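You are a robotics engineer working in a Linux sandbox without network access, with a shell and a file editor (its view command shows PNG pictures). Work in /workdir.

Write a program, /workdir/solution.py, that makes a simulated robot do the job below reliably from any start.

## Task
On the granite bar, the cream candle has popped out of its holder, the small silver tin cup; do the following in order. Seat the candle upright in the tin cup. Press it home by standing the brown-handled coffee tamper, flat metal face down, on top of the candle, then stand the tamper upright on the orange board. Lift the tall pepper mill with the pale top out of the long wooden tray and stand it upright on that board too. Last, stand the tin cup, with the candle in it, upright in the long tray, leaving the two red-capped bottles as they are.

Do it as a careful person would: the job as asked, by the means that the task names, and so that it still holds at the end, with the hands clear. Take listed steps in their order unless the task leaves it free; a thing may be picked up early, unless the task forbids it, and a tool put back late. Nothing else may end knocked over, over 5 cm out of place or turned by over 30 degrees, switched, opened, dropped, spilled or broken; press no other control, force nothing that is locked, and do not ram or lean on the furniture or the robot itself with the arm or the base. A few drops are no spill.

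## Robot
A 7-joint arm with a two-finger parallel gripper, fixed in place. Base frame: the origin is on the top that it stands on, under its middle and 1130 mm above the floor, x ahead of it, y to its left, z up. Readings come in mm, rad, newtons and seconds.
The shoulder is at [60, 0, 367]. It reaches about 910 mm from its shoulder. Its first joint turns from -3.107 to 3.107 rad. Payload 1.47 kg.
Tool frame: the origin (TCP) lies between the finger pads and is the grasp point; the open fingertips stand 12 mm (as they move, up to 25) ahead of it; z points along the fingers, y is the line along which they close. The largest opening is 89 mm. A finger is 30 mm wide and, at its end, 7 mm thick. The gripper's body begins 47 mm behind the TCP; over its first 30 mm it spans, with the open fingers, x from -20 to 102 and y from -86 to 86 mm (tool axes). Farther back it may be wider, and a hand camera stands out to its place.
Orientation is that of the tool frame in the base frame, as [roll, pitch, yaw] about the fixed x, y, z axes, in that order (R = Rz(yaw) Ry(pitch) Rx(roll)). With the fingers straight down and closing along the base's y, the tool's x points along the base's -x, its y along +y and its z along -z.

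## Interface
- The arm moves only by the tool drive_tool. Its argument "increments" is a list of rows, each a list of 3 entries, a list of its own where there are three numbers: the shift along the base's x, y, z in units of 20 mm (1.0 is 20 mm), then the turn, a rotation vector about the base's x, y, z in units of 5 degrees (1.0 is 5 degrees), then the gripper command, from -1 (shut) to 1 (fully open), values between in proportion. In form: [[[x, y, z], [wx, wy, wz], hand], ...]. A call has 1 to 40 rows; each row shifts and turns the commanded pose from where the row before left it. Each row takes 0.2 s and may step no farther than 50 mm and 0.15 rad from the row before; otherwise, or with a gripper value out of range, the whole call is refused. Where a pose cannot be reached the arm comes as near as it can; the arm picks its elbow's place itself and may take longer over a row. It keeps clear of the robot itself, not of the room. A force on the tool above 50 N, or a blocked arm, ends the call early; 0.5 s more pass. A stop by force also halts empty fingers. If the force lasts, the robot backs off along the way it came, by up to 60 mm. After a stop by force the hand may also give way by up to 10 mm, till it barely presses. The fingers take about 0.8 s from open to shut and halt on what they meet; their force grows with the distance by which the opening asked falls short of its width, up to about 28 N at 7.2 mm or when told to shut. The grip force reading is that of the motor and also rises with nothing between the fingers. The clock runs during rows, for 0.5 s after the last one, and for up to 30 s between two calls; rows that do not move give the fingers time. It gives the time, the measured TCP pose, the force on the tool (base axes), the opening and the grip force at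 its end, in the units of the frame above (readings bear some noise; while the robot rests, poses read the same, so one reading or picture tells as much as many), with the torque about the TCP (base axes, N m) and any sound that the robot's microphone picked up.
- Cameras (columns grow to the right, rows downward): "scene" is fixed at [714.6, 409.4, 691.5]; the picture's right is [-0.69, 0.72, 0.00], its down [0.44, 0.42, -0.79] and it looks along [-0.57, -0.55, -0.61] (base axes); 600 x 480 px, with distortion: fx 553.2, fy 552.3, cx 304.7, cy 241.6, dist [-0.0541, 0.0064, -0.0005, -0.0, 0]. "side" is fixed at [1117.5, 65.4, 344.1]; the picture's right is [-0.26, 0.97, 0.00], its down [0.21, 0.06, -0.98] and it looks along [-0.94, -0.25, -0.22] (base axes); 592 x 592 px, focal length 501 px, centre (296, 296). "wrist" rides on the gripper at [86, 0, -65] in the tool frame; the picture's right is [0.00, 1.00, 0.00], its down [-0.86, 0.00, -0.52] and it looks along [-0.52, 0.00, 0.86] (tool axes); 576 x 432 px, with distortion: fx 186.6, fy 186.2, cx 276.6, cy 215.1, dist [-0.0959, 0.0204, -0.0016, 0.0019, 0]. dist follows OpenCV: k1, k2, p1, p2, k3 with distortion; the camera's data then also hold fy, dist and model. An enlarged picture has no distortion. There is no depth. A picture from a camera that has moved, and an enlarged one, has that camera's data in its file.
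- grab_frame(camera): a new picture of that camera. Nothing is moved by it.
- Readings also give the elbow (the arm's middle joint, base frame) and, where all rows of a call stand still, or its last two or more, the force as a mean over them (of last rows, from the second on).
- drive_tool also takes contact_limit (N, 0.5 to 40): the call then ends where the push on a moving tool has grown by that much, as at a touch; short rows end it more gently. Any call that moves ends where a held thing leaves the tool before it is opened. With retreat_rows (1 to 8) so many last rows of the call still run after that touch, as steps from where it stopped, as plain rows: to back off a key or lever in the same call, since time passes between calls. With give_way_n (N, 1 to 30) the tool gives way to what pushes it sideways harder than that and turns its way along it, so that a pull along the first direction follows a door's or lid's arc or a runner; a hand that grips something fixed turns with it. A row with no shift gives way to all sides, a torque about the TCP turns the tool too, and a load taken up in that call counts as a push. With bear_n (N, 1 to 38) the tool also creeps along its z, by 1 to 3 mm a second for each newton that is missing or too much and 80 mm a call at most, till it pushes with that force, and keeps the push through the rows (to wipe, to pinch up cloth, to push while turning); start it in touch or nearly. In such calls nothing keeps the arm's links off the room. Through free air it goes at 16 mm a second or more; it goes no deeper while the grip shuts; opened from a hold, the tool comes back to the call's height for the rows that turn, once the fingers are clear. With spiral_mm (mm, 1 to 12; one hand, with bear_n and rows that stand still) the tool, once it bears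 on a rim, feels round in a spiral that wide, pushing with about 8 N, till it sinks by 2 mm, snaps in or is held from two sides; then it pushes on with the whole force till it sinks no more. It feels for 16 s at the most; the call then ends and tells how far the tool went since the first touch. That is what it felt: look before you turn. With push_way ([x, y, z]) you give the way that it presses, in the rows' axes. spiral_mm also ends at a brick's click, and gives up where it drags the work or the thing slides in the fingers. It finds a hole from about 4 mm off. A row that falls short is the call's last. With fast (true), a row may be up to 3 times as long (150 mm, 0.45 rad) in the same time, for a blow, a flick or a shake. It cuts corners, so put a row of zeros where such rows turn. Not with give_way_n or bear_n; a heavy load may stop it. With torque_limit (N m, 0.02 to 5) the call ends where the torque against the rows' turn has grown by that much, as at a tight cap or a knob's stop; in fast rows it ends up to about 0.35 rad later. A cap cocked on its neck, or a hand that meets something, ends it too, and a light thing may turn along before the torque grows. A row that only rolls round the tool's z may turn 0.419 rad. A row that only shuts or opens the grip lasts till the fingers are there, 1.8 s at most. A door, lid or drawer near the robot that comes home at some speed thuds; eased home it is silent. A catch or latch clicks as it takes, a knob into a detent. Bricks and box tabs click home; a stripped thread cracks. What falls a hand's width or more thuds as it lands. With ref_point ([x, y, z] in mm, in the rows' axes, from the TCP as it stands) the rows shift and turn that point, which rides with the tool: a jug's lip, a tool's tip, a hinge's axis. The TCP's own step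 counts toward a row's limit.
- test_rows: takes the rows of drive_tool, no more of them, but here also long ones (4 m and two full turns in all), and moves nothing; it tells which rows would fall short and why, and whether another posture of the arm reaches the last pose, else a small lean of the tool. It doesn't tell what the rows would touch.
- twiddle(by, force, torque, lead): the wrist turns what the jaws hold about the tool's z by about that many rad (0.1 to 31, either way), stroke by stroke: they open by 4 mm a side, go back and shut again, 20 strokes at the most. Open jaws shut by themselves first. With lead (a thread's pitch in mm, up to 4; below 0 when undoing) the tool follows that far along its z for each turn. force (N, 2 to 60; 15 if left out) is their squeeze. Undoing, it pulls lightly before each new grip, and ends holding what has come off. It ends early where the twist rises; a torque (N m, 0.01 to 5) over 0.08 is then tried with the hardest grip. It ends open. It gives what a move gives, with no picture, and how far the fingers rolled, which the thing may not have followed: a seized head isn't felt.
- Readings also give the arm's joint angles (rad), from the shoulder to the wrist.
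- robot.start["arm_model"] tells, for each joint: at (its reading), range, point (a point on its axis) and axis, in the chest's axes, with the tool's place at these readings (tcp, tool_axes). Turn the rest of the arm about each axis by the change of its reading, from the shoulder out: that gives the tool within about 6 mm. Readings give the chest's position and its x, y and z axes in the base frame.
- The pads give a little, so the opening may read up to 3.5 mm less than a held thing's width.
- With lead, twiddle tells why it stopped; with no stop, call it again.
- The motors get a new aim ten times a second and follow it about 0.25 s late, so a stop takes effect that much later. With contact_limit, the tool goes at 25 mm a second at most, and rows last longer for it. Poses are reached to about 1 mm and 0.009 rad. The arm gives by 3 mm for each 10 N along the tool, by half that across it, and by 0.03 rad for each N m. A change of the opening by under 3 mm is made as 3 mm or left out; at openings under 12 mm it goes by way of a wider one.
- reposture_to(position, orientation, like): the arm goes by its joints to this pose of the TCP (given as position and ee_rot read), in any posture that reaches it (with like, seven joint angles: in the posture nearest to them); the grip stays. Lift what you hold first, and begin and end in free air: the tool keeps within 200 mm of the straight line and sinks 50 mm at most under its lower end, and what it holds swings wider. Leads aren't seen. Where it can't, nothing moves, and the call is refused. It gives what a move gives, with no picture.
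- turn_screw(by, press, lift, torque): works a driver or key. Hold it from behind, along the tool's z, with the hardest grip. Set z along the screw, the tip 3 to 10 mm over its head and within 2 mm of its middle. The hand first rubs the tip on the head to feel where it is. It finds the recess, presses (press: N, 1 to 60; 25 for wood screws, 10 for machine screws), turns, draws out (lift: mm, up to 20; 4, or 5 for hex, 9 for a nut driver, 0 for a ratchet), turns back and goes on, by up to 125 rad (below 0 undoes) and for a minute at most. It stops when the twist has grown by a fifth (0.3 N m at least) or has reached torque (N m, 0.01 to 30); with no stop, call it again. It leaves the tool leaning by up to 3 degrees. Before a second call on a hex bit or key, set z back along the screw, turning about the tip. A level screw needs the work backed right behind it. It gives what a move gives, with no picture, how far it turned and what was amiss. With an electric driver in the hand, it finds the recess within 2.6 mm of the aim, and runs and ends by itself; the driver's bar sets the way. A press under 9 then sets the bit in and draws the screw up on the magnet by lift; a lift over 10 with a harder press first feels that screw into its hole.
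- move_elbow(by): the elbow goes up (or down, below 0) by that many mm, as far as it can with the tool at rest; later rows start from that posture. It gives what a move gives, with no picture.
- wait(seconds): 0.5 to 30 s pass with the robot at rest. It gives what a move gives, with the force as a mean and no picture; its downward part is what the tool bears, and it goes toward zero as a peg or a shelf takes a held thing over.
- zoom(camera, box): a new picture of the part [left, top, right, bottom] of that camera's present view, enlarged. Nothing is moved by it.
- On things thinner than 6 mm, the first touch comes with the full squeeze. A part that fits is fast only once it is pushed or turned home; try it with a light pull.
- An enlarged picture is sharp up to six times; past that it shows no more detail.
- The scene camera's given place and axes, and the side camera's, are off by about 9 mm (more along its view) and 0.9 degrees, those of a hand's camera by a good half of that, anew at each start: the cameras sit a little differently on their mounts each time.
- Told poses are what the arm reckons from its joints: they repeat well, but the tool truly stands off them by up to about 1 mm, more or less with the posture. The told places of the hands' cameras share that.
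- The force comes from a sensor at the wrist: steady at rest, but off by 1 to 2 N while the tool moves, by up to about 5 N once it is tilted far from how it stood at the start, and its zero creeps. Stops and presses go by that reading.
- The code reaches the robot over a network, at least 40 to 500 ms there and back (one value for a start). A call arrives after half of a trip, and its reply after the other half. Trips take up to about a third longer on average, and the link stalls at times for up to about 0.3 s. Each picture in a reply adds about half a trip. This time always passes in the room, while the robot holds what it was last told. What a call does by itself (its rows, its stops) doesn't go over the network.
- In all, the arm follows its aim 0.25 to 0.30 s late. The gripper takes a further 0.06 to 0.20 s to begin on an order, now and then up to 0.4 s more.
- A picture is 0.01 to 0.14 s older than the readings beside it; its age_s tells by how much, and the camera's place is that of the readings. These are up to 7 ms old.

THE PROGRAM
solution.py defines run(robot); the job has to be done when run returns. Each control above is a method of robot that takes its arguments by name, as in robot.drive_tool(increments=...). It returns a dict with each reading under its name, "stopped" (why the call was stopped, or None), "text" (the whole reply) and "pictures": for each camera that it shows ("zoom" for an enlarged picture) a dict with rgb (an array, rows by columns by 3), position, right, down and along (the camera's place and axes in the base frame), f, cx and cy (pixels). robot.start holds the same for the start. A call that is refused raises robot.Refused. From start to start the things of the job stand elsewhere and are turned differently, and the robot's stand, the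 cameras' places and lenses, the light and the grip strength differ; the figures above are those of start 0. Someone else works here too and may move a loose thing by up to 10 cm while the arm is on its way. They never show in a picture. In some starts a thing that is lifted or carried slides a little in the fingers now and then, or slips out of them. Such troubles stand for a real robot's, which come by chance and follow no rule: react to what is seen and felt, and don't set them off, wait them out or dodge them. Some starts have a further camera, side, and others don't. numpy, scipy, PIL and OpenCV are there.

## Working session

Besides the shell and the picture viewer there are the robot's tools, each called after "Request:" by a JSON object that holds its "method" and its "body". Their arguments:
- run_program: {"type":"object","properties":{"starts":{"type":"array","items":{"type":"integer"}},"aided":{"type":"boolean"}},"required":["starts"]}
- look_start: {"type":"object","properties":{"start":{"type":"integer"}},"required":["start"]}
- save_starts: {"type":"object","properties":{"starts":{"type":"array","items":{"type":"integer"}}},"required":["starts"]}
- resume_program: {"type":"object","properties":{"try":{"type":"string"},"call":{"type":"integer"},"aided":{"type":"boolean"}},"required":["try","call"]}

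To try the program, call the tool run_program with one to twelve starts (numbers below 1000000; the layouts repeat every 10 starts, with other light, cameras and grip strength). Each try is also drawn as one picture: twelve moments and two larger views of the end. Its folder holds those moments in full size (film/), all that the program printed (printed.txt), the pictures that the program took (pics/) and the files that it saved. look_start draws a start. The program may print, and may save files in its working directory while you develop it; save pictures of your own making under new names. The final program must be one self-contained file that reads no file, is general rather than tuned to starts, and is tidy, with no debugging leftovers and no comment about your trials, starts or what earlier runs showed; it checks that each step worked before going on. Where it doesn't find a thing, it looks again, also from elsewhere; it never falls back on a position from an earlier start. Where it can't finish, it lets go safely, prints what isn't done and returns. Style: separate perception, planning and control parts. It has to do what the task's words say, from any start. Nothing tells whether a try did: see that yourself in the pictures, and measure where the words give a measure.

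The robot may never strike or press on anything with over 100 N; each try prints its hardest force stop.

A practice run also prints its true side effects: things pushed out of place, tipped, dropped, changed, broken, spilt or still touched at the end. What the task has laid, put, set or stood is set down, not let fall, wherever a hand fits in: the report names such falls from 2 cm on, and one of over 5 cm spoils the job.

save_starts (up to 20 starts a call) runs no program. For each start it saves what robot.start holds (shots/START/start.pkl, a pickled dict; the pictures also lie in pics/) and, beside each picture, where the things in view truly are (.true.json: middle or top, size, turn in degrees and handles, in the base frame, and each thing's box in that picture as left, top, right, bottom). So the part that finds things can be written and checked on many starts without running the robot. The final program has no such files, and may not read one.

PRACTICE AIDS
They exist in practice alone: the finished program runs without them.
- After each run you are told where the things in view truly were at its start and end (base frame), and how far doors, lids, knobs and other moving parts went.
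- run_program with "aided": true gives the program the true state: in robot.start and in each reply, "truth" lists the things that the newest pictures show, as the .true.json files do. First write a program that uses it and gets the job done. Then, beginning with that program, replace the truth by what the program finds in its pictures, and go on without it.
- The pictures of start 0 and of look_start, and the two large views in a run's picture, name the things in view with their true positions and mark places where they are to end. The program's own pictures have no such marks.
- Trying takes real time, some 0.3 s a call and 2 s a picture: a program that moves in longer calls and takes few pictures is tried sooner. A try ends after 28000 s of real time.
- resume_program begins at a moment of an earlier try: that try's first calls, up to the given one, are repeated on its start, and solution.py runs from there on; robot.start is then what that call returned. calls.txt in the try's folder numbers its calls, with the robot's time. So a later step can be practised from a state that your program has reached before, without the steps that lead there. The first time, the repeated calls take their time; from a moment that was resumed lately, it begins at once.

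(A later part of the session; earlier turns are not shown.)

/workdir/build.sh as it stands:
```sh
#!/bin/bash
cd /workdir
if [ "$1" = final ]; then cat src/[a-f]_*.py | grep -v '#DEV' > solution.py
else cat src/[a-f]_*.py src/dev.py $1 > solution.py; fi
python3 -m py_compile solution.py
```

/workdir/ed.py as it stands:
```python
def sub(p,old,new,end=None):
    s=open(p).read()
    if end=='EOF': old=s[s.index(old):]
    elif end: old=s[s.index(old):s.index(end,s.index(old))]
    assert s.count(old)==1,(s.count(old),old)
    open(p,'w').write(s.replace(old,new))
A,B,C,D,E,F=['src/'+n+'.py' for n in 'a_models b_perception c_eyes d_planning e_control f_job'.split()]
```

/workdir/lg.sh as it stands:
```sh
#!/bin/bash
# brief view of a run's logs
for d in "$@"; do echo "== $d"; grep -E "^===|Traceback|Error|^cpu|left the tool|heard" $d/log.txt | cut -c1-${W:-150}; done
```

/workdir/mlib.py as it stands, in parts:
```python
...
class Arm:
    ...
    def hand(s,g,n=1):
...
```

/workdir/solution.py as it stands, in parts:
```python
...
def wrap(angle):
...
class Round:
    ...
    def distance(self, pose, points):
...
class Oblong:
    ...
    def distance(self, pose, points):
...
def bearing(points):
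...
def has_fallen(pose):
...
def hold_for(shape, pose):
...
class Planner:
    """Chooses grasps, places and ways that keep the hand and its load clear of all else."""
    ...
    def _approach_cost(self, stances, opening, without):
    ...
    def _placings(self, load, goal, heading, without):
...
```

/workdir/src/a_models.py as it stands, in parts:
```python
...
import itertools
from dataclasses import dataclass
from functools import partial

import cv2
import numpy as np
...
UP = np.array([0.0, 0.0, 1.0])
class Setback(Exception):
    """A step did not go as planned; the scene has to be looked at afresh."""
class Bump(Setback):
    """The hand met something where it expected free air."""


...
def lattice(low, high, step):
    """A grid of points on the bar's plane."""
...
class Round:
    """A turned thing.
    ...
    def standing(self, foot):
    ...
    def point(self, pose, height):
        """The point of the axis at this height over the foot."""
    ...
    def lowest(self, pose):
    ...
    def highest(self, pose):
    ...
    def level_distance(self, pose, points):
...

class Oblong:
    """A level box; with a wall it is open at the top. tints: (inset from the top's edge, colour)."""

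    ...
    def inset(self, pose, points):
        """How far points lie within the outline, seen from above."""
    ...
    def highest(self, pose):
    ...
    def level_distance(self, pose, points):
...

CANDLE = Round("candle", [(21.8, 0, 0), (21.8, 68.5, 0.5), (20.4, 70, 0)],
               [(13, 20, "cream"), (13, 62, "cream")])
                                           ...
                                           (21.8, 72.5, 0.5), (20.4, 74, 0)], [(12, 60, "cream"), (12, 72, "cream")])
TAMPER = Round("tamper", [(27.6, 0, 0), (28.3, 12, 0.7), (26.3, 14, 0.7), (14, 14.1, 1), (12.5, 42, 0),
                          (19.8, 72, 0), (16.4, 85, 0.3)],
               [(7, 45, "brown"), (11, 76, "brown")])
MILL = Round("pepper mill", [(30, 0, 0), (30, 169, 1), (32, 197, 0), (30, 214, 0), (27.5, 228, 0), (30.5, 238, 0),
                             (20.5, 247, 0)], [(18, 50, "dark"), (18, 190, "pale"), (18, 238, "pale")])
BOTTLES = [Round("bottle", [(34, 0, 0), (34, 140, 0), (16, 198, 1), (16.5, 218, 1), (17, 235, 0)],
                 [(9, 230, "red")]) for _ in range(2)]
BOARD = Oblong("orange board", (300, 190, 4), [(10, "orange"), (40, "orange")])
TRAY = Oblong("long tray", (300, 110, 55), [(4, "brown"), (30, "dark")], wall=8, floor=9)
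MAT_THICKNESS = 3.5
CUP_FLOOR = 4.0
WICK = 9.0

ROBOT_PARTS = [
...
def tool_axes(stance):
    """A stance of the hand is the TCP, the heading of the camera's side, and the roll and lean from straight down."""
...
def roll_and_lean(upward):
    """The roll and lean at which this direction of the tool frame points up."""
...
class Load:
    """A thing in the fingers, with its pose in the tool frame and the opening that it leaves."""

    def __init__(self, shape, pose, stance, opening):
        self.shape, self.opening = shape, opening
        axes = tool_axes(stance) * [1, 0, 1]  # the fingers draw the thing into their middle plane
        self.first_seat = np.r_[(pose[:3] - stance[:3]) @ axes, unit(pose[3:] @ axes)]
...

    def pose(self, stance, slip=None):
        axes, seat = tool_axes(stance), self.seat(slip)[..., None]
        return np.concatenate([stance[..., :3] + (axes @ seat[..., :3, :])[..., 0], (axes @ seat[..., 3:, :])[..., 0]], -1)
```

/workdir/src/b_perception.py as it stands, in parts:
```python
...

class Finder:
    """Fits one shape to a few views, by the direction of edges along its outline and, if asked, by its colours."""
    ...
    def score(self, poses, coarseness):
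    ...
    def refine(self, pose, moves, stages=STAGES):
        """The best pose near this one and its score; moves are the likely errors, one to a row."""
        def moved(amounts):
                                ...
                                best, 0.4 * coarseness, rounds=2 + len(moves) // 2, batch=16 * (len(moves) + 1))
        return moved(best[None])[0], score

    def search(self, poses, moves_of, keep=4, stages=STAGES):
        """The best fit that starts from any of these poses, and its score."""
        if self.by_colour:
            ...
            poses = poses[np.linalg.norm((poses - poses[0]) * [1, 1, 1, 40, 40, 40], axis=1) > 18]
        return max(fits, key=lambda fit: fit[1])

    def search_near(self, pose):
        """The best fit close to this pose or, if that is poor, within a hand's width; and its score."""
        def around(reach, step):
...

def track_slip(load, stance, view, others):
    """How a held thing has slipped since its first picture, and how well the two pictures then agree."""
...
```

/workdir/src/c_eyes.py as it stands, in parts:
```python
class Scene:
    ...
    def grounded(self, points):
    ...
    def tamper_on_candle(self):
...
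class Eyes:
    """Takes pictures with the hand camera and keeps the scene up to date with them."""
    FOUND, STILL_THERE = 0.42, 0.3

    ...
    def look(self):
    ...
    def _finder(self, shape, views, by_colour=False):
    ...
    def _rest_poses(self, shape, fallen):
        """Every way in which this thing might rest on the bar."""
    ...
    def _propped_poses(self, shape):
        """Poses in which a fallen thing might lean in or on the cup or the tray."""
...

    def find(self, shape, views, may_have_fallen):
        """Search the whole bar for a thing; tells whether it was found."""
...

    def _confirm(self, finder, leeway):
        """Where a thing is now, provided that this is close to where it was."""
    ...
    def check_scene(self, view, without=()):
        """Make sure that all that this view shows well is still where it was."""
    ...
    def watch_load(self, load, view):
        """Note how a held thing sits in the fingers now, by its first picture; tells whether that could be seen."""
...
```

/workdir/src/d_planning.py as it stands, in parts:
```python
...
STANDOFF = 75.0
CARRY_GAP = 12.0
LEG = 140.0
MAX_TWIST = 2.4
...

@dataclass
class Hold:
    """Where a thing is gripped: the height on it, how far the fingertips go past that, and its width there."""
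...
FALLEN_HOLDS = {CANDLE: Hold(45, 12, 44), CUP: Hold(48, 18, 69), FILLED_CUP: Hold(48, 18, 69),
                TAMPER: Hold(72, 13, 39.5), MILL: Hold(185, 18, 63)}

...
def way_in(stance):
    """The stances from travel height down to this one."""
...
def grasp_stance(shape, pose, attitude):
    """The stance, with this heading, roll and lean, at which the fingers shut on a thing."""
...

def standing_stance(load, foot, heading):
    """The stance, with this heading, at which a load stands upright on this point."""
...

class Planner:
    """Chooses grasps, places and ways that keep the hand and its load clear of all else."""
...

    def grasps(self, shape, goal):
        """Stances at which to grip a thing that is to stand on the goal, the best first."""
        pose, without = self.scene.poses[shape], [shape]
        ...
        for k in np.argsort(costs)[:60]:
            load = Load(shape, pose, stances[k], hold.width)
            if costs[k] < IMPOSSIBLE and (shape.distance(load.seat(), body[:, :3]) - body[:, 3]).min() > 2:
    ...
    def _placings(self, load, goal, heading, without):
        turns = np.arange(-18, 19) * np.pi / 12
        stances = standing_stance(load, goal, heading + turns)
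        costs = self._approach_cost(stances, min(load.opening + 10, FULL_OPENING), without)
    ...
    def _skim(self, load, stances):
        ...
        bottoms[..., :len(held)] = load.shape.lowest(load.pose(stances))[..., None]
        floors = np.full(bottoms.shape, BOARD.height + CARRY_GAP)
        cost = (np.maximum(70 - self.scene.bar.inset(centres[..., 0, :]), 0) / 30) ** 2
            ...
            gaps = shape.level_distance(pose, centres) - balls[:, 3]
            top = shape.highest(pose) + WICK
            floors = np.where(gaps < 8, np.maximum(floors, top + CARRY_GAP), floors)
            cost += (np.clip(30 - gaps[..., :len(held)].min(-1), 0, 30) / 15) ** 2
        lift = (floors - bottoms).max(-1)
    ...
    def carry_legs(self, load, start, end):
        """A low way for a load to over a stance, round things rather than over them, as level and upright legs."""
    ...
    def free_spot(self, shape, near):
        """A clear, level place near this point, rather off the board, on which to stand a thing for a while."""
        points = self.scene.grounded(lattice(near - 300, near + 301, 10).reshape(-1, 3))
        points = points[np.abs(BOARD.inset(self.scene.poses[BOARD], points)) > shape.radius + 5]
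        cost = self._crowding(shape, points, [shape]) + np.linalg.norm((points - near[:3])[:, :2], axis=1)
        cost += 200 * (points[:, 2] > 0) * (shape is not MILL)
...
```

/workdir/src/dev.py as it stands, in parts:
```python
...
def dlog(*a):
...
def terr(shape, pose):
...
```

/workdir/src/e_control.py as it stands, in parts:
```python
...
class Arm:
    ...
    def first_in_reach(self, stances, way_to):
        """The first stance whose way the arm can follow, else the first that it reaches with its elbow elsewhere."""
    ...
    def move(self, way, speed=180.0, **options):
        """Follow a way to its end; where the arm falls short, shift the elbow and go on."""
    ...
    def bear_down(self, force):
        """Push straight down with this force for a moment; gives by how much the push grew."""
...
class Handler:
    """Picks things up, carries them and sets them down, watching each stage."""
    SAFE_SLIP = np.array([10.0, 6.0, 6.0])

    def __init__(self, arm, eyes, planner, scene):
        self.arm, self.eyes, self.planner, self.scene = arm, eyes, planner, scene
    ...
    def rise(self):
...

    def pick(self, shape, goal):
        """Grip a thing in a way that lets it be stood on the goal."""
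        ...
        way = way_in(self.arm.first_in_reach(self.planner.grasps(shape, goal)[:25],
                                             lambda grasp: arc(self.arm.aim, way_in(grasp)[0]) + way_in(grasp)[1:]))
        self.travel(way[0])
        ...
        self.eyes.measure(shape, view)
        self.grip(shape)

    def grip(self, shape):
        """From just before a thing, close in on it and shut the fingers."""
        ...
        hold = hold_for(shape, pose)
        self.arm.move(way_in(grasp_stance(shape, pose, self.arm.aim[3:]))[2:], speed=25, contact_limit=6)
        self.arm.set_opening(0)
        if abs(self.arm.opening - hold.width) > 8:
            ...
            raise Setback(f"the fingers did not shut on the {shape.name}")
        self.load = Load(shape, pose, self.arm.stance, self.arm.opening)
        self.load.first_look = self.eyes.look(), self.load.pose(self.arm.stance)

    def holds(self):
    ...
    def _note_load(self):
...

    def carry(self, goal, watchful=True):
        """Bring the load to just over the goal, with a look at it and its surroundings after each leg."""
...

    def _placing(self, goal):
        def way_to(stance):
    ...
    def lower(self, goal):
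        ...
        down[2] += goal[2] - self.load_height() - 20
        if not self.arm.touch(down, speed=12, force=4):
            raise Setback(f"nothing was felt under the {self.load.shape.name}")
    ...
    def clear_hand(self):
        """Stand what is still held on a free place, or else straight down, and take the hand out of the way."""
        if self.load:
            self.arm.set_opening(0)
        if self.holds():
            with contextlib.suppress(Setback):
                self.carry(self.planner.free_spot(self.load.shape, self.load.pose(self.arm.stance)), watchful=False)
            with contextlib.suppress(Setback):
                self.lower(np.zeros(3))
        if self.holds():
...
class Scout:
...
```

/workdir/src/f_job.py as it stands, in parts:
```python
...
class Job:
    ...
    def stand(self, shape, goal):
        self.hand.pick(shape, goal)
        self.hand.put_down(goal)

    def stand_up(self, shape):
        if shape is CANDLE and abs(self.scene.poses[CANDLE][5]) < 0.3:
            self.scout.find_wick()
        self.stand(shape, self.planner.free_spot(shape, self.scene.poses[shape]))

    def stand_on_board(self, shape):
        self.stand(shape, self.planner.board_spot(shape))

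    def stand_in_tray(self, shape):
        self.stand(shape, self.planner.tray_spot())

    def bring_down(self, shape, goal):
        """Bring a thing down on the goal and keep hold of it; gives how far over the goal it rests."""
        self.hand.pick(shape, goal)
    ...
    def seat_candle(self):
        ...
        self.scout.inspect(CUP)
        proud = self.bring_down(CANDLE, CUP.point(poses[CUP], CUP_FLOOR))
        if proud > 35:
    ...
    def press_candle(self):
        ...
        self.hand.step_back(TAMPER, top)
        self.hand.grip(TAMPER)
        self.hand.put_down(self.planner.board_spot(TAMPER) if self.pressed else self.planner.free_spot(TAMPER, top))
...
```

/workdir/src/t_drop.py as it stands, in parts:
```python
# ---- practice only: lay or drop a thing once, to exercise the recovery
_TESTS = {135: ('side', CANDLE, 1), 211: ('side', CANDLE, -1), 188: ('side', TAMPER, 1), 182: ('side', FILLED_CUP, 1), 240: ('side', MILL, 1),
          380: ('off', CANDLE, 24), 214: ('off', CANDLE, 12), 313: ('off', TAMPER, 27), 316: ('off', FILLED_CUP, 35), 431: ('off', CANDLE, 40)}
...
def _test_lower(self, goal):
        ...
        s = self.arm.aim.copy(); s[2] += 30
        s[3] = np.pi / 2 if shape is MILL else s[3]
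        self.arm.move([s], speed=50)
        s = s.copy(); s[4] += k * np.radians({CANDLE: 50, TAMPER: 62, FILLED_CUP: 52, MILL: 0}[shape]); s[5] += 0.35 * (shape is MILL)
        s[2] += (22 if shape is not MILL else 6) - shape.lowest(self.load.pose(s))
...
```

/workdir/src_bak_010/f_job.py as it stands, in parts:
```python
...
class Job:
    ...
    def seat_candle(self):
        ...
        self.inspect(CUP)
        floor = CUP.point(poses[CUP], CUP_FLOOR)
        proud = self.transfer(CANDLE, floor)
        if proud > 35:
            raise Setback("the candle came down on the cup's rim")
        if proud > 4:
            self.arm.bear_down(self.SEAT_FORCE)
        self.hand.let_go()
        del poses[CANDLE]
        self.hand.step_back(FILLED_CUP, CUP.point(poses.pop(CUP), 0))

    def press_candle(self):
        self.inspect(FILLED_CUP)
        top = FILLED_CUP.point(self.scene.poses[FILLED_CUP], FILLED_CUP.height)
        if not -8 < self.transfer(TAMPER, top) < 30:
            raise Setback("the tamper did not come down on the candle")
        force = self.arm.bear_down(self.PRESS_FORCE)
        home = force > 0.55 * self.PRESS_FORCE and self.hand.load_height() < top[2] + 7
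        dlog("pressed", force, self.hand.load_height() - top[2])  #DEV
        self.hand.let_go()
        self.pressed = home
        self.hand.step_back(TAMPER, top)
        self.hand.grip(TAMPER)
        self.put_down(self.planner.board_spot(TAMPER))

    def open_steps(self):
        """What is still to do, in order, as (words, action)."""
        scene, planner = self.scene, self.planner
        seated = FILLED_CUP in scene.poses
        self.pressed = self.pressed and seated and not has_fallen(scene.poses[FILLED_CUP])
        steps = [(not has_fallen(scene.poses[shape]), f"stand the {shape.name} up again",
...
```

```bash
cd /workdir && python3 - <<'E'
from ed import *
# ---- models
sub(A,'''class Oblong:''','''class FilledCup(Round):
    """The cup with the candle in it. Until it is pressed home, the candle stands proud of its seat."""

    def __init__(self):
        self.set_proud(12.0)

    def set_proud(self, proud):
        top = SEATED_HEIGHT + proud
        profile = [*CUP_PROFILE[:3], (21.8, 50.7, 0), (21.8, top - 1.5, 0.5), (20.4, top, 0)]
        super().__init__("cup with the candle", profile, [(12, top - 14, "cream"), (12, top - 2, "cream")])


class Oblong:''')
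sub(A,'''CANDLE = Round("candle"''','''MAT_THICKNESS, MAT_REACH = 3.5, 120.0  # the straw mat under the tray
CUP_FLOOR, SEATED_HEIGHT = 4.0, 74.0
CUP_PROFILE = [(24.8, 0, 0), (34.6, 50.2, 1), (32.6, 50.6, 0.7), (22.8, CUP_FLOOR, 0)]

CANDLE = Round("candle", [(21.8, 0, 0), (21.8, 68.5, 0.5), (20.4, 70, 0)], [(13, 20, "cream"), (13, 62, "cream")])
CUP = Round("tin cup", CUP_PROFILE, [(14, 15, "metal"), (20, 42, "metal")], hollow=True)
FILLED_CUP = FilledCup()
''','TAMPER = Round(')
sub(A,'''MAT_THICKNESS = 3.5
CUP_FLOOR = 4.0
WICK = 9.0
''','')
sub(A,'''    """A thing in the fingers, with its pose in the tool frame and the opening that it leaves."""

    def __init__(self, shape, pose, stance, opening):
        self.shape, self.opening = shape, opening
''','''    """A thing in the fingers: its pose in the tool frame, the opening that it leaves, and how it is to be set down."""

    def __init__(self, shape, pose, stance, opening, upright):
        self.shape, self.opening = shape, opening
        self.kept_attitude = None if upright else stance[4:]
''')
sub(A,'''    def pose(self, stance, slip=None):''','''    def pose(self, stance, slip=None):
        axes, seat = tool_axes(stance), self.seat(slip)[..., None]
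        middle, axis = axes @ seat[..., :3, :], axes @ seat[..., 3:, :]
        return np.concatenate([stance[..., :3] + middle[..., 0], axis[..., 0]], -1)

    def resting_stance(self, spot, heading):
        """The stance, with this heading, at which the thing rests on this spot: upright, or else as it lay."""
        stance = np.zeros(np.shape(heading) + (6,))
        stance[..., 3] = heading
        stance[..., 4:] = roll_and_lean(self.seat()[3:]) if self.kept_attitude is None else self.kept_attitude
        pose = self.pose(stance)
        stance[..., :2], stance[..., 2] = spot[:2] - pose[..., :2], spot[2] - self.shape.lowest(pose)
        return stance
''','EOF')
sub(A,'''"""The hand met something where it expected free air."""''','''"""The hand or its load met something where free air was expected."""''')
# ---- planning
sub(D,'def standing_stance(','','class Planner')
sub(D,'CARRY_GAP = 12.0\n','GAP_OVER_BAR, GAP_OVER_THINGS = 16.0, 21.0\n')
sub(D,'BOARD.height + CARRY_GAP','GAP_OVER_BAR')
sub(D,'''            top = shape.highest(pose) + WICK
            floors = np.where(gaps < 8, np.maximum(floors, top + CARRY_GAP), floors)
''','''            floors = np.where(gaps < 8, np.maximum(floors, shape.highest(pose) + GAP_OVER_THINGS), floors)
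''')
sub(D,'''    def grasps(self, shape, goal):
        """Stances at which to grip a thing that is to stand on the goal, the best first."""''','''    def grasps(self, shape, goal, upright=True):
        """Stances at which to grip a thing that is to be set down on the goal, the best first."""''')
sub(D,'Load(shape, pose, stances[k], hold.width)','Load(shape, pose, stances[k], hold.width, upright)')
sub(D,'standing_stance(load, goal, heading + turns)','load.resting_stance(goal, heading + turns)')
sub(D,'MILL: Hold(185, 18, 63)','MILL: Hold(212, 18, 63)')
sub(D,'''        """A clear, level place near this point, rather off the board, on which to stand a thing for a while."""
        points = self.scene.grounded(lattice(near - 300, near + 301, 10).reshape(-1, 3))
        points = points[np.abs(BOARD.inset(self.scene.poses[BOARD], points)) > shape.radius + 5]
''','''        """A clear place near this point, off the mat and rather off the board, to put a thing on for a while."""
        poses = self.scene.poses
        points = self.scene.grounded(lattice(near - 400, near + 401, 10).reshape(-1, 3))
        edge_gaps = np.minimum(np.abs(BOARD.inset(poses[BOARD], points)),
                               TRAY.level_distance(poses[TRAY], points) - MAT_REACH)
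        points = points[edge_gaps > shape.radius + 5]
''')
# ---- eyes
sub(C,'''    def find(self, shape, views, may_have_fallen):''','''    def _search(self, shape, views, may_have_fallen):
        """The best fit of a thing anywhere on the bar."""
        finder = self._finder(shape, views, by_colour=True)
        best = finder.search(self._rest_poses(shape, fallen=False), level_moves)
        dlog("find", shape.name, *best, terr(shape, best.pose))  #DEV
        if may_have_fallen:
            for poses, moves_of, doubt in ((self._rest_poses(shape, fallen=True), level_moves, 0.07),
                                           (self._propped_poses(shape), free_moves, 0.12)):
                if best.score < self.SURE:
                    other = finder.search(poses, moves_of, keep=6)
                    dlog("    or", *other, terr(shape, other.pose))  #DEV
                    if other.score - doubt > best.score:
                        best = Fit(other.pose, other.score - doubt)
        return best

    def _accept(self, shape, fit):
        if fit.score > self.FOUND:
            self.scene.poses[shape] = fit.pose
        return shape in self.scene.poses

    def _find_cup_and_candle(self, views, may_have_fallen):
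        """Find the two, as one thing or each by itself; tells whether that worked."""
        poses = self.scene.poses
        if self.scene.tamper_on_candle():
            under = FILLED_CUP.standing(self.scene.grounded(poses[TAMPER][:3]))
            poses[FILLED_CUP] = self._finder(FILLED_CUP, views).search_near(under).pose
            return True
        both, cup, candle = (self._search(shape, views, may_have_fallen) for shape in (FILLED_CUP, CUP, CANDLE))
        nested = np.linalg.norm(candle.pose[:3] - CUP.point(cup.pose, SEATED_HEIGHT - CANDLE.height / 2)) < 28
        if nested or both.score > max(cup.score, candle.score):
            return self._accept(FILLED_CUP, both)
        if min(cup.score, candle.score) > self.FOUND:
            poses[CUP], poses[CANDLE] = cup.pose, candle.pose
        return CUP in poses

    def find_all(self, views, may_have_fallen):
        """Search for all things whose places aren't known; gives the names of those that don't show."""
        poses, missing = self.scene.poses, []
        for shape in (BOARD, TRAY, *BOTTLES, MILL, TAMPER):
            if shape not in poses:
                fit = self._search(shape, views, may_have_fallen and shape in (MILL, TAMPER))
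                if not self._accept(shape, fit):
                    missing.append(shape.name)
        if not (CUP in poses or FILLED_CUP in poses or self._find_cup_and_candle(views, may_have_fallen)):
            missing.append("cup or the candle")
        return missing

''','    def _confirm(')
sub(C,'FOUND, STILL_THERE = 0.42, 0.3','SURE, FOUND, STILL_THERE = 0.58, 0.42, 0.3')
sub(B,'''class Finder:''','''class Fit(NamedTuple):
    pose: np.ndarray
    score: float


class Finder:''')
sub(B,'return moved(best[None])[0], score','return Fit(moved(best[None])[0], score)')
sub(B,'key=lambda fit: fit[1]','key=lambda fit: fit.score')
sub(B,'"""The best pose near this one and its score; moves','"""The best fit near this pose; moves')
sub(B,'any of these poses, and its score."""','any of these poses."""')
sub(B,'''        """The best fit close to this pose or, if''','''        """The best fit close to this pose or, if that is poor, within a hand's width."""
        def around(reach, step):
            shifts = lattice((-reach, -reach), (reach + 1, reach + 1), step).reshape(-1, 3)
            return pose + np.c_[shifts, np.zeros_like(shifts)]

        close = self.search(around(7.5, 1.5), level_moves, keep=1, stages=self.STAGES[1:])
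        wide = close if close.score > 0.5 else self.search(around(36, 3), level_moves, keep=2)
        return wide if wide.score > close.score + 0.12 else close


''','def track_slip')
sub(A,'from dataclasses import dataclass\nfrom functools import partial\n','from functools import partial\nfrom typing import NamedTuple\n')
sub(D,'@dataclass\nclass Hold:','class Hold(NamedTuple):')
# ---- control
sub(E,'''    SAFE_SLIP = np.array([10.0, 6.0, 6.0])
''','''    SAFE_SLIP = np.array([10.0, 6.0, 6.0])
    CARRY_TOUCH, LANDING_TOUCH, GRIP_TOUCH = 2.5, 4.0, 6.0
''')
sub(E,'''    def pick(self, shape, goal):''','''    def pick(self, shape, goal, upright=True):
        """Grip a thing in a way that lets it be set down on the goal, upright or as it lies."""
        self.rise()
        way = way_in(self.arm.first_in_reach(self.planner.grasps(shape, goal, upright)[:25],
''','''                                             lambda grasp''')
sub(E,'''        self.grip(shape)

    def grip(self, shape):''','''        self.grip(shape, upright)

    def grip(self, shape, upright=True):''')
sub(E,'''        self.arm.move(way_in(grasp_stance(shape, pose, self.arm.aim[3:]))[2:], speed=25, contact_limit=6)
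''','''        grasp = grasp_stance(shape, pose, self.arm.aim[3:])
        self.arm.move(way_in(grasp)[2:], speed=25, contact_limit=self.GRIP_TOUCH)
''')
sub(E,'self.arm.stance, self.arm.opening)\n        self.load.first','self.arm.stance, self.arm.opening, upright)\n        self.load.first')
sub(E,'speed=12, force=4','speed=12, force=self.LANDING_TOUCH')
sub(E,'''    def carry(self, goal, watchful=True):''','''    def _watch(self, strict):
        """See how the load sits; if strict, it must still sit well and all round it must be in place."""
        load = self.load
        self._note_load()
        view = self.eyes.look()
        tracked = self.eyes.watch_load(load, view)
        if strict:
            if not tracked or (np.r_[load.slip[0], np.abs(load.slip[1:])] > self.SAFE_SLIP).any():
                raise Setback(f"the {load.shape.name} slid in the fingers")
            self.eyes.check_scene(view, without=[load.shape])

    def carry(self, goal, strict=True):
        """Bring the load to just over the goal; after a touch on the way, look at it and go on a little higher."""
        for spare in (0, 5, 10, 20, 30):
            try:
                return self._follow_legs(goal, spare, strict)
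            except Bump:
                dlog("=== touch")  #DEV
                self._watch(strict)
        raise Bump(f"the {self.load.shape.name} keeps meeting something")

    def _follow_legs(self, goal, spare, strict):
        """Go leg by leg, feeling for touches except on the way up, with a look after each."""
        load, placing = self.load, self._placing(goal)
        first_slip = load.slip
        for leg in self.planner.carry_legs(load, self.arm.aim, placing):
            leg = leg + np.r_[UP * (spare + load.slip[0] - first_slip[0]), 0, 0, 0]
            if len(leg) == 1 and leg[0, 2] > self.arm.aim[2]:
                self.arm.move(leg, speed=70)
            else:
                self.arm.move(leg, speed=70, contact_limit=self.CARRY_TOUCH)
            self._watch(strict)
        if np.abs(load.slip - first_slip)[1:].max() > 1.5:
            self.arm.move([load.resting_stance(np.r_[goal[:2], self.load_height()], placing[3])], speed=70)

''','    def _placing(')
sub(E,'''        if self.holds():
            with contextlib.suppress(Setback):
                self.carry(self.planner.free_spot(self.load.shape, self.load.pose(self.arm.stance)), watchful=False)
''','''        if self.holds():
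            self._watch(strict=False)
            with contextlib.suppress(Setback):
                self.carry(self.planner.free_spot(self.load.shape, self.load.pose(self.arm.stance)), strict=False)
''')
sub(E,'"""Stand what is still held on a free place, or else straight down,','"""Set what is still held on a free place, or else straight down,')
# ---- job
sub(F,'''    def stand_up(self, shape):''','''    def stand_up(self, shape):
        """Stand a fallen thing up; where the hand has no room for that, first lay it in the open."""
        poses = self.scene.poses
        if shape is CANDLE and abs(poses[CANDLE][5]) < 0.3:
            self.scout.find_wick()
        goal = self.planner.free_spot(shape, poses[BOARD])
        if not self.planner.grasps(shape, goal):
            self.bring_down(shape, goal, upright=False)
            self.hand.let_go()
            raise Setback(f"the {shape.name} had to be laid in the open first")
        self.stand(shape, goal)

''','    def stand_on_board')
sub(F,'def bring_down(self, shape, goal):','def bring_down(self, shape, goal, upright=True):')
sub(F,'''        self.hand.pick(shape, goal)
        self.hand.carry(goal)''','''        self.hand.pick(shape, goal, upright)
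        self.hand.carry(goal)''')
sub(F,'''        proud = self.bring_down(CANDLE''','''        floor = CUP.point(poses[CUP], CUP_FLOOR)
        proud = self.bring_down(CANDLE, floor)
        if proud > 35:
            raise Setback("the candle came down on the cup's rim")
        if proud > 4:
            self.arm.bear_down(self.SEAT_FORCE)
        FILLED_CUP.set_proud(max(self.hand.load_height() - floor[2], 0))
        dlog("proud", FILLED_CUP.height - SEATED_HEIGHT)  #DEV
        self.hand.let_go()
        del poses[CANDLE]
        self.hand.step_back(FILLED_CUP, CUP.point(poses.pop(CUP), 0))

    def press_candle(self):
        """Press the candle with the tamper, let the tamper stand on it, and take it on to the board."""
        poses = self.scene.poses
        self.scout.inspect(FILLED_CUP)
        foot = FILLED_CUP.point(poses[FILLED_CUP], 0)
        top = foot + UP * SEATED_HEIGHT
        if not -8 < self.bring_down(TAMPER, top) < 30:
            raise Setback("the tamper did not come down on the candle")
        force = self.arm.bear_down(self.PRESS_FORCE)
        proud = max(self.hand.load_height() - top[2], 0)
        self.pressed = force > 0.55 * self.PRESS_FORCE and proud < 6
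        dlog("pressed", force, proud)  #DEV
        FILLED_CUP.set_proud(0 if self.pressed else proud)
        poses[FILLED_CUP] = FILLED_CUP.standing(foot)
        self.hand.let_go()
        self.hand.step_back(TAMPER, foot + UP * FILLED_CUP.height)
''','        self.hand.grip(TAMPER)')
E
./build.sh; grep -h "^pressed" runs/0{09,10,11}*/log.txt | tr '\n' ';'; grep -h -B3 "^pressed" runs/0{10,11}*/log.txt | grep "T candle" | tr -s ' ' | tr '\n' ';'
```

```text
pressed 18.94 -0.87;pressed 19.31 -0.74;pressed 17.0 -1.21;pressed 18.44 4.75;pressed 17.59 -1.18;pressed 18.42 -3.78;pressed 21.46 -4.14;pressed 15.37 -16.93;pressed 18.41 -2.41;pressed 19.73 -0.73;pressed 22.99 -0.1;pressed 14.56 -26.15;pressed 19.43 -2.27;pressed 19.58 -1.78;pressed 12.44 -21.96;pressed 23.2 -0.88;pressed 16.4 -1.22;pressed 18.49 -2.09;pressed 16.93 -1.17;pressed 21.15 -4.77;pressed 22.21 -2.0; T candle [220.0, -171.0, 39.0] 1; T candle [118.0, -264.0, 39.0] 1; T candle [109.0, -210.0, 39.0] 1; T candle [349.0, -59.0, 39.0] 2; T candle [124.0, -217.0, 39.0] 1; T candle [223.0, -172.0, 40.0] 2; T candle [108.0, -211.0, 40.0] 3; T candle [108.0, -211.0, 39.0] 2; T candle [133.0, -200.0, 39.0] 2; T candle [124.0, -216.0, 39.0] 1; T candle [347.0, -59.0, 39.0] 1; T candle [181.0, -134.0, 39.0] 2; T candle [304.0, -96.0, 39.0] 2;
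```

```bash
cd /workdir && for f in $(grep -l -E "^pressed [0-9.]+ -(16|2[0-9])\." runs/0{09,10,11}*/log.txt); do echo $f; grep -m1 -B7 -A12 -E "^pressed [0-9.]+ -(16|2[0-9])\." $f | grep -v -E "test|placings" | cut -c1-175; done
```

```text
runs/010_start10/log.txt
  refit cup with the candle 0.57 3.35 ERR [-0.3 -0.8  0.3]
 #84 drive_ 19 {'contact_limit': 4} t 167.6 [216.1, -168.5, 149.2] F [0.0, -0.2, -4.4] w 39.0 21.7 ['stopped in row 8: the force on the tool changed by as much as was asked; t
      T candle [219.0, -171.0, 45.0] 0
      T tamper [216.0, -168.0, 124.0] 0
 #85 drive_ 14 {'bear_n': 25.0, 'push_way': [0, 0, -1]} t 171.1 [217.7, -169.4, 124.8] F [-1.78, 0.63, 10.97] w 40.6 18.5 
      T candle [220.0, -171.0, 39.0] 1
      T tamper [218.0, -169.0, 117.0] 1
pressed 15.37 -16.93
 #86 drive_ 1  t 172.8 [217.4, -169.4, 124.9] F [-0.29, -0.05, -1.12] w 59.2 0.0 
      T candle [219.0, -171.0, 39.0] 0
      T tamper [217.0, -169.0, 117.0] 0
 #87 drive_ 9  t 175.2 [244.8, -174.8, 201.1] F [-0.2, -0.1, -0.9] w 59.2 0.1 
 #88 move_e 0 {'by': 150} t 176.2 [244.1, -175.3, 201.3] F [0.0, -0.2, -0.8] w 59.2 0.1 ['out of reach, approached as far as the arm can: row 1']
 #89 drive_ 3  t 177.5 [246.4, -175.4, 204.7] F [-0.1, -0.3, -0.9] w 59.2 0.0 
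  refit tamper 0.62 0.21 ERR [ 0.4  0.1 -0.5]
 #92 drive_ 19 {'contact_limit': 6} t 182.5 [215.8, -168.5, 140.7] F [-0.2, -0.2, -0.5] w 59.2 0.0 
 #93 drive_ 1  t 184.3 [215.7, -168.4, 140.7] F [-0.2, -0.16, -0.48] w 39.0 21.9 
 #96 drive_ 4  t 186.7 [215.5, -169.1, 161.3] F [-0.2, -0.2, -4.2] w 39.0 22.2 
runs/010_start17/log.txt
load tamper [-0.54 -0.04  0.08] 0.77 ERR [-0.6 -0.7  0.3]
  refit cup with the candle 0.59 4.17 ERR [ 0.1 -0.   0.3]
 #149 drive_ 19 {'contact_limit': 4} t 340.7 [458.1, -186.2, 142.7] F [-0.1, -0.2, -3.0] w 39.2 20.9 ['stopped in row 11: the force on the tool changed by as much as was asked
      T candle [462.0, -189.0, 39.0] 0
      T tamper [459.0, -186.0, 117.0] 1
 #150 drive_ 14 {'bear_n': 25.0, 'push_way': [0, 0, -1]} t 344.4 [461.2, -187.7, 115.6] F [-1.78, 0.19, 11.56] w 32.1 19.2 
      T tamper [460.0, -187.0, 116.0] 0
pressed 14.56 -26.15
 #151 drive_ 1  t 346.3 [461.2, -187.8, 115.6] F [-0.37, -0.26, -0.37] w 59.7 0.0 
      T tamper [460.0, -187.0, 117.0] 0
 #152 drive_ 9  t 348.9 [472.2, -185.9, 193.5] F [-0.3, -0.3, 0.1] w 59.7 0.0 
 #153 drive_ 3  t 350.4 [475.5, -186.8, 199.7] F [-0.5, -0.4, 0.1] w 59.7 0.1 
  refit tamper 0.68 1.45 ERR [-0.2 -0.4 -0.5]
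 #156 drive_ 21 {'contact_limit': 6} t 356.4 [458.3, -186.6, 141.5] F [-0.2, -0.5, 0.2] w 59.7 0.0 
 #157 drive_ 1  t 358.4 [458.8, -186.4, 141.8] F [-0.41, -0.43, 0.31] w 38.9 20.8 
      T tamper [460.0, -186.0, 117.0] 1
 #160 drive_ 4  t 361.4 [459.0, -186.5, 162.7] F [-0.3, -0.4, -3.3] w 38.9 21.4 
      T tamper [460.0, -187.0, 138.0] 1
runs/011_start2/log.txt
  refit cup with the candle 0.61 3.68 ERR [-0.1 -1.2  0.3]
 #162 drive_ 19 {'contact_limit': 4} t 334.4 [106.1, -206.8, 146.5] F [-0.5, 0.3, -3.1] w 39.1 27.6 ['stopped in row 9: the force on the tool changed by as much as was asked; 
      T candle [108.0, -210.0, 46.0] 4
      T tamper [110.0, -210.0, 125.0] 4
 #163 drive_ 14 {'bear_n': 25.0, 'push_way': [0, 0, -1]} t 338.1 [107.0, -209.0, 118.5] F [0.1, 1.69, 9.34] w 32.0 25.9 
      T candle [108.0, -211.0, 40.0] 3
      T tamper [110.0, -213.0, 117.0] 3
pressed 12.44 -21.96
 #164 drive_ 1  t 340.1 [106.8, -208.7, 118.7] F [-0.13, 0.36, -0.14] w 58.9 0.0 
      T candle [108.0, -210.0, 39.0] 1
      T tamper [110.0, -208.0, 117.0] 1
 #165 drive_ 9  t 342.7 [120.8, -231.6, 194.3] F [-0.1, 0.1, 0.2] w 58.9 0.2 
 #166 move_e 0 {'by': 150} t 343.9 [120.8, -231.6, 194.1] F [-0.1, 0.0, 0.3] w 58.9 0.0 ['out of reach, approached as far as the arm can: row 1']
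 #167 drive_ 3  t 345.4 [121.8, -234.4, 198.6] F [-0.3, 0.2, 0.2] w 58.9 0.1 
  refit tamper 0.64 3.51 ERR [-0.5 -1.3 -0.5]
 #170 drive_ 20 {'contact_limit': 6} t 351.4 [108.9, -207.8, 141.2] F [-0.3, 0.3, 0.2] w 58.9 0.0 
 #171 drive_ 1  t 353.5 [108.9, -207.9, 141.3] F [-0.17, 0.45, 0.4] w 39.1 27.8 
 #174 drive_ 4  t 356.9 [109.6, -207.8, 162.0] F [-0.2, 0.4, -3.6] w 39.1 27.7 
```

```bash
cd /workdir && W=70 ./lg.sh runs/011_start{2,3,5} | grep -v -E "SETBACK|^cpu" | sed 's/=== //' | tr '\n' ';' ; echo; grep -E "^wick" runs/011*/log.txt; python3 - <<'E'
from ed import *
sub(F,'force > 0.55 * self.PRESS_FORCE and proud < 6','force > self.SEAT_FORCE and proud < 6')
sub('src/t_drop.py',"s[4] += k * np.radians({CANDLE: 50, TAMPER: 62, FILLED_CUP: 52, MILL: 0}[shape]); s[5] += 0.35 * (shape is MILL)","s[5] += k * np.radians({CANDLE: 50, TAMPER: 62, FILLED_CUP: 55, MILL: 20}[shape])")
sub('src/t_drop.py',"188: ('side', TAMPER, 1), 182: ('side', FILLED_CUP, 1)","188: ('side', TAMPER, -1), 182: ('side', FILLED_CUP, -1)")
sub('src/t_drop.py',"s[3] = np.pi / 2 if shape is MILL else s[3]","s[3] = np.pi / 2")
E
./build.sh && cat > exp2.py <<'E'
import glob,os,numpy as np,cv2,sys
os.chdir('/workdir/tmp'); sys.path.insert(0,'/workdir')
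import solution as S, cases
cv2.setNumThreads(1)
def one(f):
    eyes,views,c=cases.load(f,S); T=c['truth']; out=[os.path.basename(f)]
    S.FILLED_CUP.set_proud(0 if '11_start5' not in f else 12)
    S.dlog=lambda *a: out.append(' '.join(str(np.round(x,2) if isinstance(x,(np.ndarray,float)) else x) for x in a)[:130]) if not any(w in str(a[1]) for w in('bottle','board','tray')) else 0
    out.append(str(eyes.find_all(views,True))); P=eyes.scene.poses; pl=S.Planner(eyes.scene)
    for sh in S.HOLDS:
        if sh in P and S.has_fallen(P[sh]):
            g=pl.free_spot(sh,P[S.BOARD]); out.append('FALLEN %s -> %s'%(sh.name,g)); pl.grasps(sh,g); pl.grasps(sh,g,False)
    return '\n'.join(out)
if __name__=='__main__':
    from multiprocessing import Pool
    with Pool(2) as p: print('\n'.join(p.map(one,['/workdir/'+a for a in sys.argv[1:]],1)))
E
ls tmp/cases | grep -E "011_start[478]" | tr '\n' ' '; export OMP_NUM_THREADS=1 OPENBLAS_NUM_THREADS=1;  python3 exp2.py $(ls tmp/cases/011_start4* | tail -1) $(ls tmp/cases/011_start7* | tail -1)
```

```text
== runs/011_start2;STEP seat the candle in the cup;STEP press the candle home with the tamper;TEST side tamper 1;STEP press the candle home with the tamper;STEP press the candle home with the tamper;STEP stand the pepper mill on the board;STEP stand the cup with the candle in the tray;== runs/011_start3;STEP seat the candle in the cup;STEP press the candle home with the tamper;STEP stand the pepper mill on the board;STEP stand the pepper mill on the board;STEP stand the pepper mill on the board;STEP stand the cup with the candle in the tray;TEST side cup with the candle 1;STEP stand the cup with the candle in the tray;STEP stand the cup with the candle in the tray;== runs/011_start5;STEP seat the candle in the cup;TEST off candle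 24;STEP seat the candle in the cup;STEP press the candle home with the tamper;STEP stand the pepper mill on the board;STEP stand the cup with the candle in the tray;
runs/011_start8/log.txt:wick [2.22 1.5 ]
runs/011_start8/log.txt:wick [0.33 0.31]
runs/011_start8/log.txt:wick [0.77 0.38]
runs/011_start8/log.txt:wick [1.12 0.15]
runs/011_start8/log.txt:wick [2.24 1.45]
runs/011_start8/log.txt:wick [0.5  2.01]
runs/011_start8/log.txt:wick [2.16 0.25]
011_start4_017.pkl 011_start4_185.pkl 011_start4_194.pkl 011_start4_205.pkl 011_start4_214.pkl 011_start7_020.pkl 011_start7_061.pkl 011_start7_143.pkl 011_start7_157.pkl 011_start7_169.pkl 011_start8_019.pkl 011_start8_048.pkl 011_start8_178.pkl 011_start4_214.pkl
find pepper mill [428.9  361.71 123.5    0.     0.     1.  ] 0.3 ERR [119.9 354.7  88.5]
    or [308.42   8.15  35.25  -0.05   1.     0.01] 0.81 ERR [-0.6  1.2  0.3]
find tamper [375.52  84.48  46.5    0.     0.     1.  ] 0.81 ERR [ 0.5 -1.5 -0.5]
find cup with the candle [ 120.53 -217.17   37.      0.      0.      1.  ] 0.55 ERR [-3.5 -1.2  0.3]
    or [ 313.23 -592.78   43.93    0.98    0.      0.19] 0.37 ERR [ 177.7 -376.8   16.7]
    or [ 319.53 -515.34   47.93    1.     -0.02   -0.1 ] 0.38 ERR [ 183.9 -299.1   24. ]
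find tin cup [ 119.51 -218.17   25.3     0.      0.      1.  ] 0.43 ERR [-4.5 -2.2  0.3]
    or [ 532.47 -289.51   29.19    0.98   -0.02    0.19] 0.38 ERR [408.5 -73.5   4.2]
    or [ 195.33 -491.95   58.28    0.95   -0.04   -0.31] 0.52 ERR [  71.3 -275.9   33.3]
find candle [ 122.69 -215.89   35.      0.      0.      1.  ] 0.42 ERR [-1.3  0.1 -4. ]
    or [529.88   6.38  21.8   -0.     1.     0.  ] 0.46 ERR [405.9 222.4 -17.2]
    or [ 365.7  -603.51   38.57   -1.     -0.04   -0.06] 0.36 ERR [ 241.7 -387.5   -0.4]
[]
FALLEN pepper mill -> [299.30156868  -0.15093707   4.        ]
grasps []
grasps []
011_start7_169.pkl
find pepper mill [ 270.78 -299.52  136.      0.      0.      1.  ] 0.75 ERR [-0.2  0.5  0. ]
find tamper [ 371.2  -274.76   42.5     0.      0.      1.  ] 0.2 ERR [-15.8 -16.8  19.5]
    or [ 386.35 -258.06   23.74   -0.78   -0.62   -0.14] 0.65 ERR [-0.6 -0.1  0.7]
find cup with the candle [ 469.97 -183.2    37.      0.      0.      1.  ] 0.69 ERR [-1.  -0.2  0.3]
find tin cup [ 470.05 -183.08   25.3     0.      0.      1.  ] 0.65 ERR [-1.  -0.1  0.3]
find candle [ 468.07 -185.41   35.      0.      0.      1.  ] 0.49 ERR [-0.9 -1.4 -6. ]
    or [528.97 -62.46  21.8   -0.01   1.     0.  ] 0.46 ERR [ 60.  121.5 -19.2]
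    or [ 354.42 -401.88   53.29   -0.     -1.     -0.03] 0.31 ERR [-114.6 -217.9   12.3]
[]
FALLEN tamper -> [369.77792971 -40.86879812   0.        ]
grasps []
grasps []
```

```bash
cd /workdir && cat > exp3.py <<'E'
import glob,os,numpy as np,cv2,sys,pickle
os.chdir('/workdir/tmp'); sys.path.insert(0,'/workdir')
import solution as S, cases
for f,sh in (('011_start4_214',S.MILL),('011_start7_169',S.TAMPER)):
    eyes,views,c=cases.load('/workdir/tmp/cases/'+f+'.pkl',S); S.FILLED_CUP.set_proud(0)
    allS=[S.BOARD,S.TRAY,*S.BOTTLES,S.MILL,S.TAMPER,S.FILLED_CUP]
    if os.path.exists(f+'.poses'): eyes.scene.poses.update(zip(allS,pickle.load(open(f+'.poses','rb'))))
    else: eyes.find_all(views,True); pickle.dump([eyes.scene.poses[s] for s in allS],open(f+'.poses','wb'))
    P=eyes.scene.poses; pl=S.Planner(eyes.scene); pose=P[sh]; goal=pl.free_spot(sh,P[S.BOARD]); hold=S.hold_for(sh,pose)
    body=np.vstack([S.PALM_BALLS,S.BODY_BALLS])
    for h in np.arctan2(pose[4],pose[3])+np.array([0,np.pi]):
        h=S.bearing(pose)+S.wrap(h-S.bearing(pose))
        att=np.array([(h,0,l) for l in np.radians(np.arange(-60,61,15))]); st=S.grasp_stance(sh,pose,att)
        print(sh.name,np.degrees(h).round(),'twist',(h-S.bearing(pose)).round(2)); print(' appr',pl._approach_cost(st,hold.opening,[sh]).round())
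        L=[S.Load(sh,pose,s,hold.width,True) for s in st]
        print(' body',np.array([(sh.distance(l.seat(),body[:,:3])-body[:,3]).min() for l in L]).round())
        print(' plac',np.array([pl._placings(l,goal,h,[sh])[1].min() for l in L]).round())
E
python3 exp3.py
```

```text
pepper mill 93.0 twist 1.58
 appr [ 100009.  170014.  230023.  230025.  170019.   70007.  190131. 1120659. 1311339.]
 body [-38. -11.   6.  13.  18.  14.  15.  10.  12.]
 plac [1950917. 1280330.  410053.      14.      10.       7.       5.       3.       1.]
pepper mill -87.0 twist -1.56
 appr [1311298. 1120645.  190126.   70007.  170019.  230025.  230024.  170015.  320015.]
 body [ 12.  10.  15.  14.  18.   9. -21. -46. -39.]
 plac [      1.       3.       5.       7.      10.      14.  400052. 1270337. 1950920.]
tamper -142.0 twist -1.8
 appr [430067. 150018.  10004.  60008. 120032. 300135. 500227. 470226. 750243.]
 body [-16.  -6.  18.  33.  40.  40.  38.  38.  38.]
 plac [3747407. 3205015. 2422524. 1460773.  390101.      17.       8.       4.       2.]
tamper 38.0 twist 1.34
 appr [480245. 470230. 500244. 300140.  90028.  60008. 260014. 400022. 630081.]
 body [ 38.  38.  38.  40.  40.  33.  23.  -6. -16.]
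 plac [      2.       3.       6.  290016.  730115. 1460869. 2422709. 3205223. 3747582.]
```

```bash
cd /workdir
./build.sh
```

```text
(no output)
```

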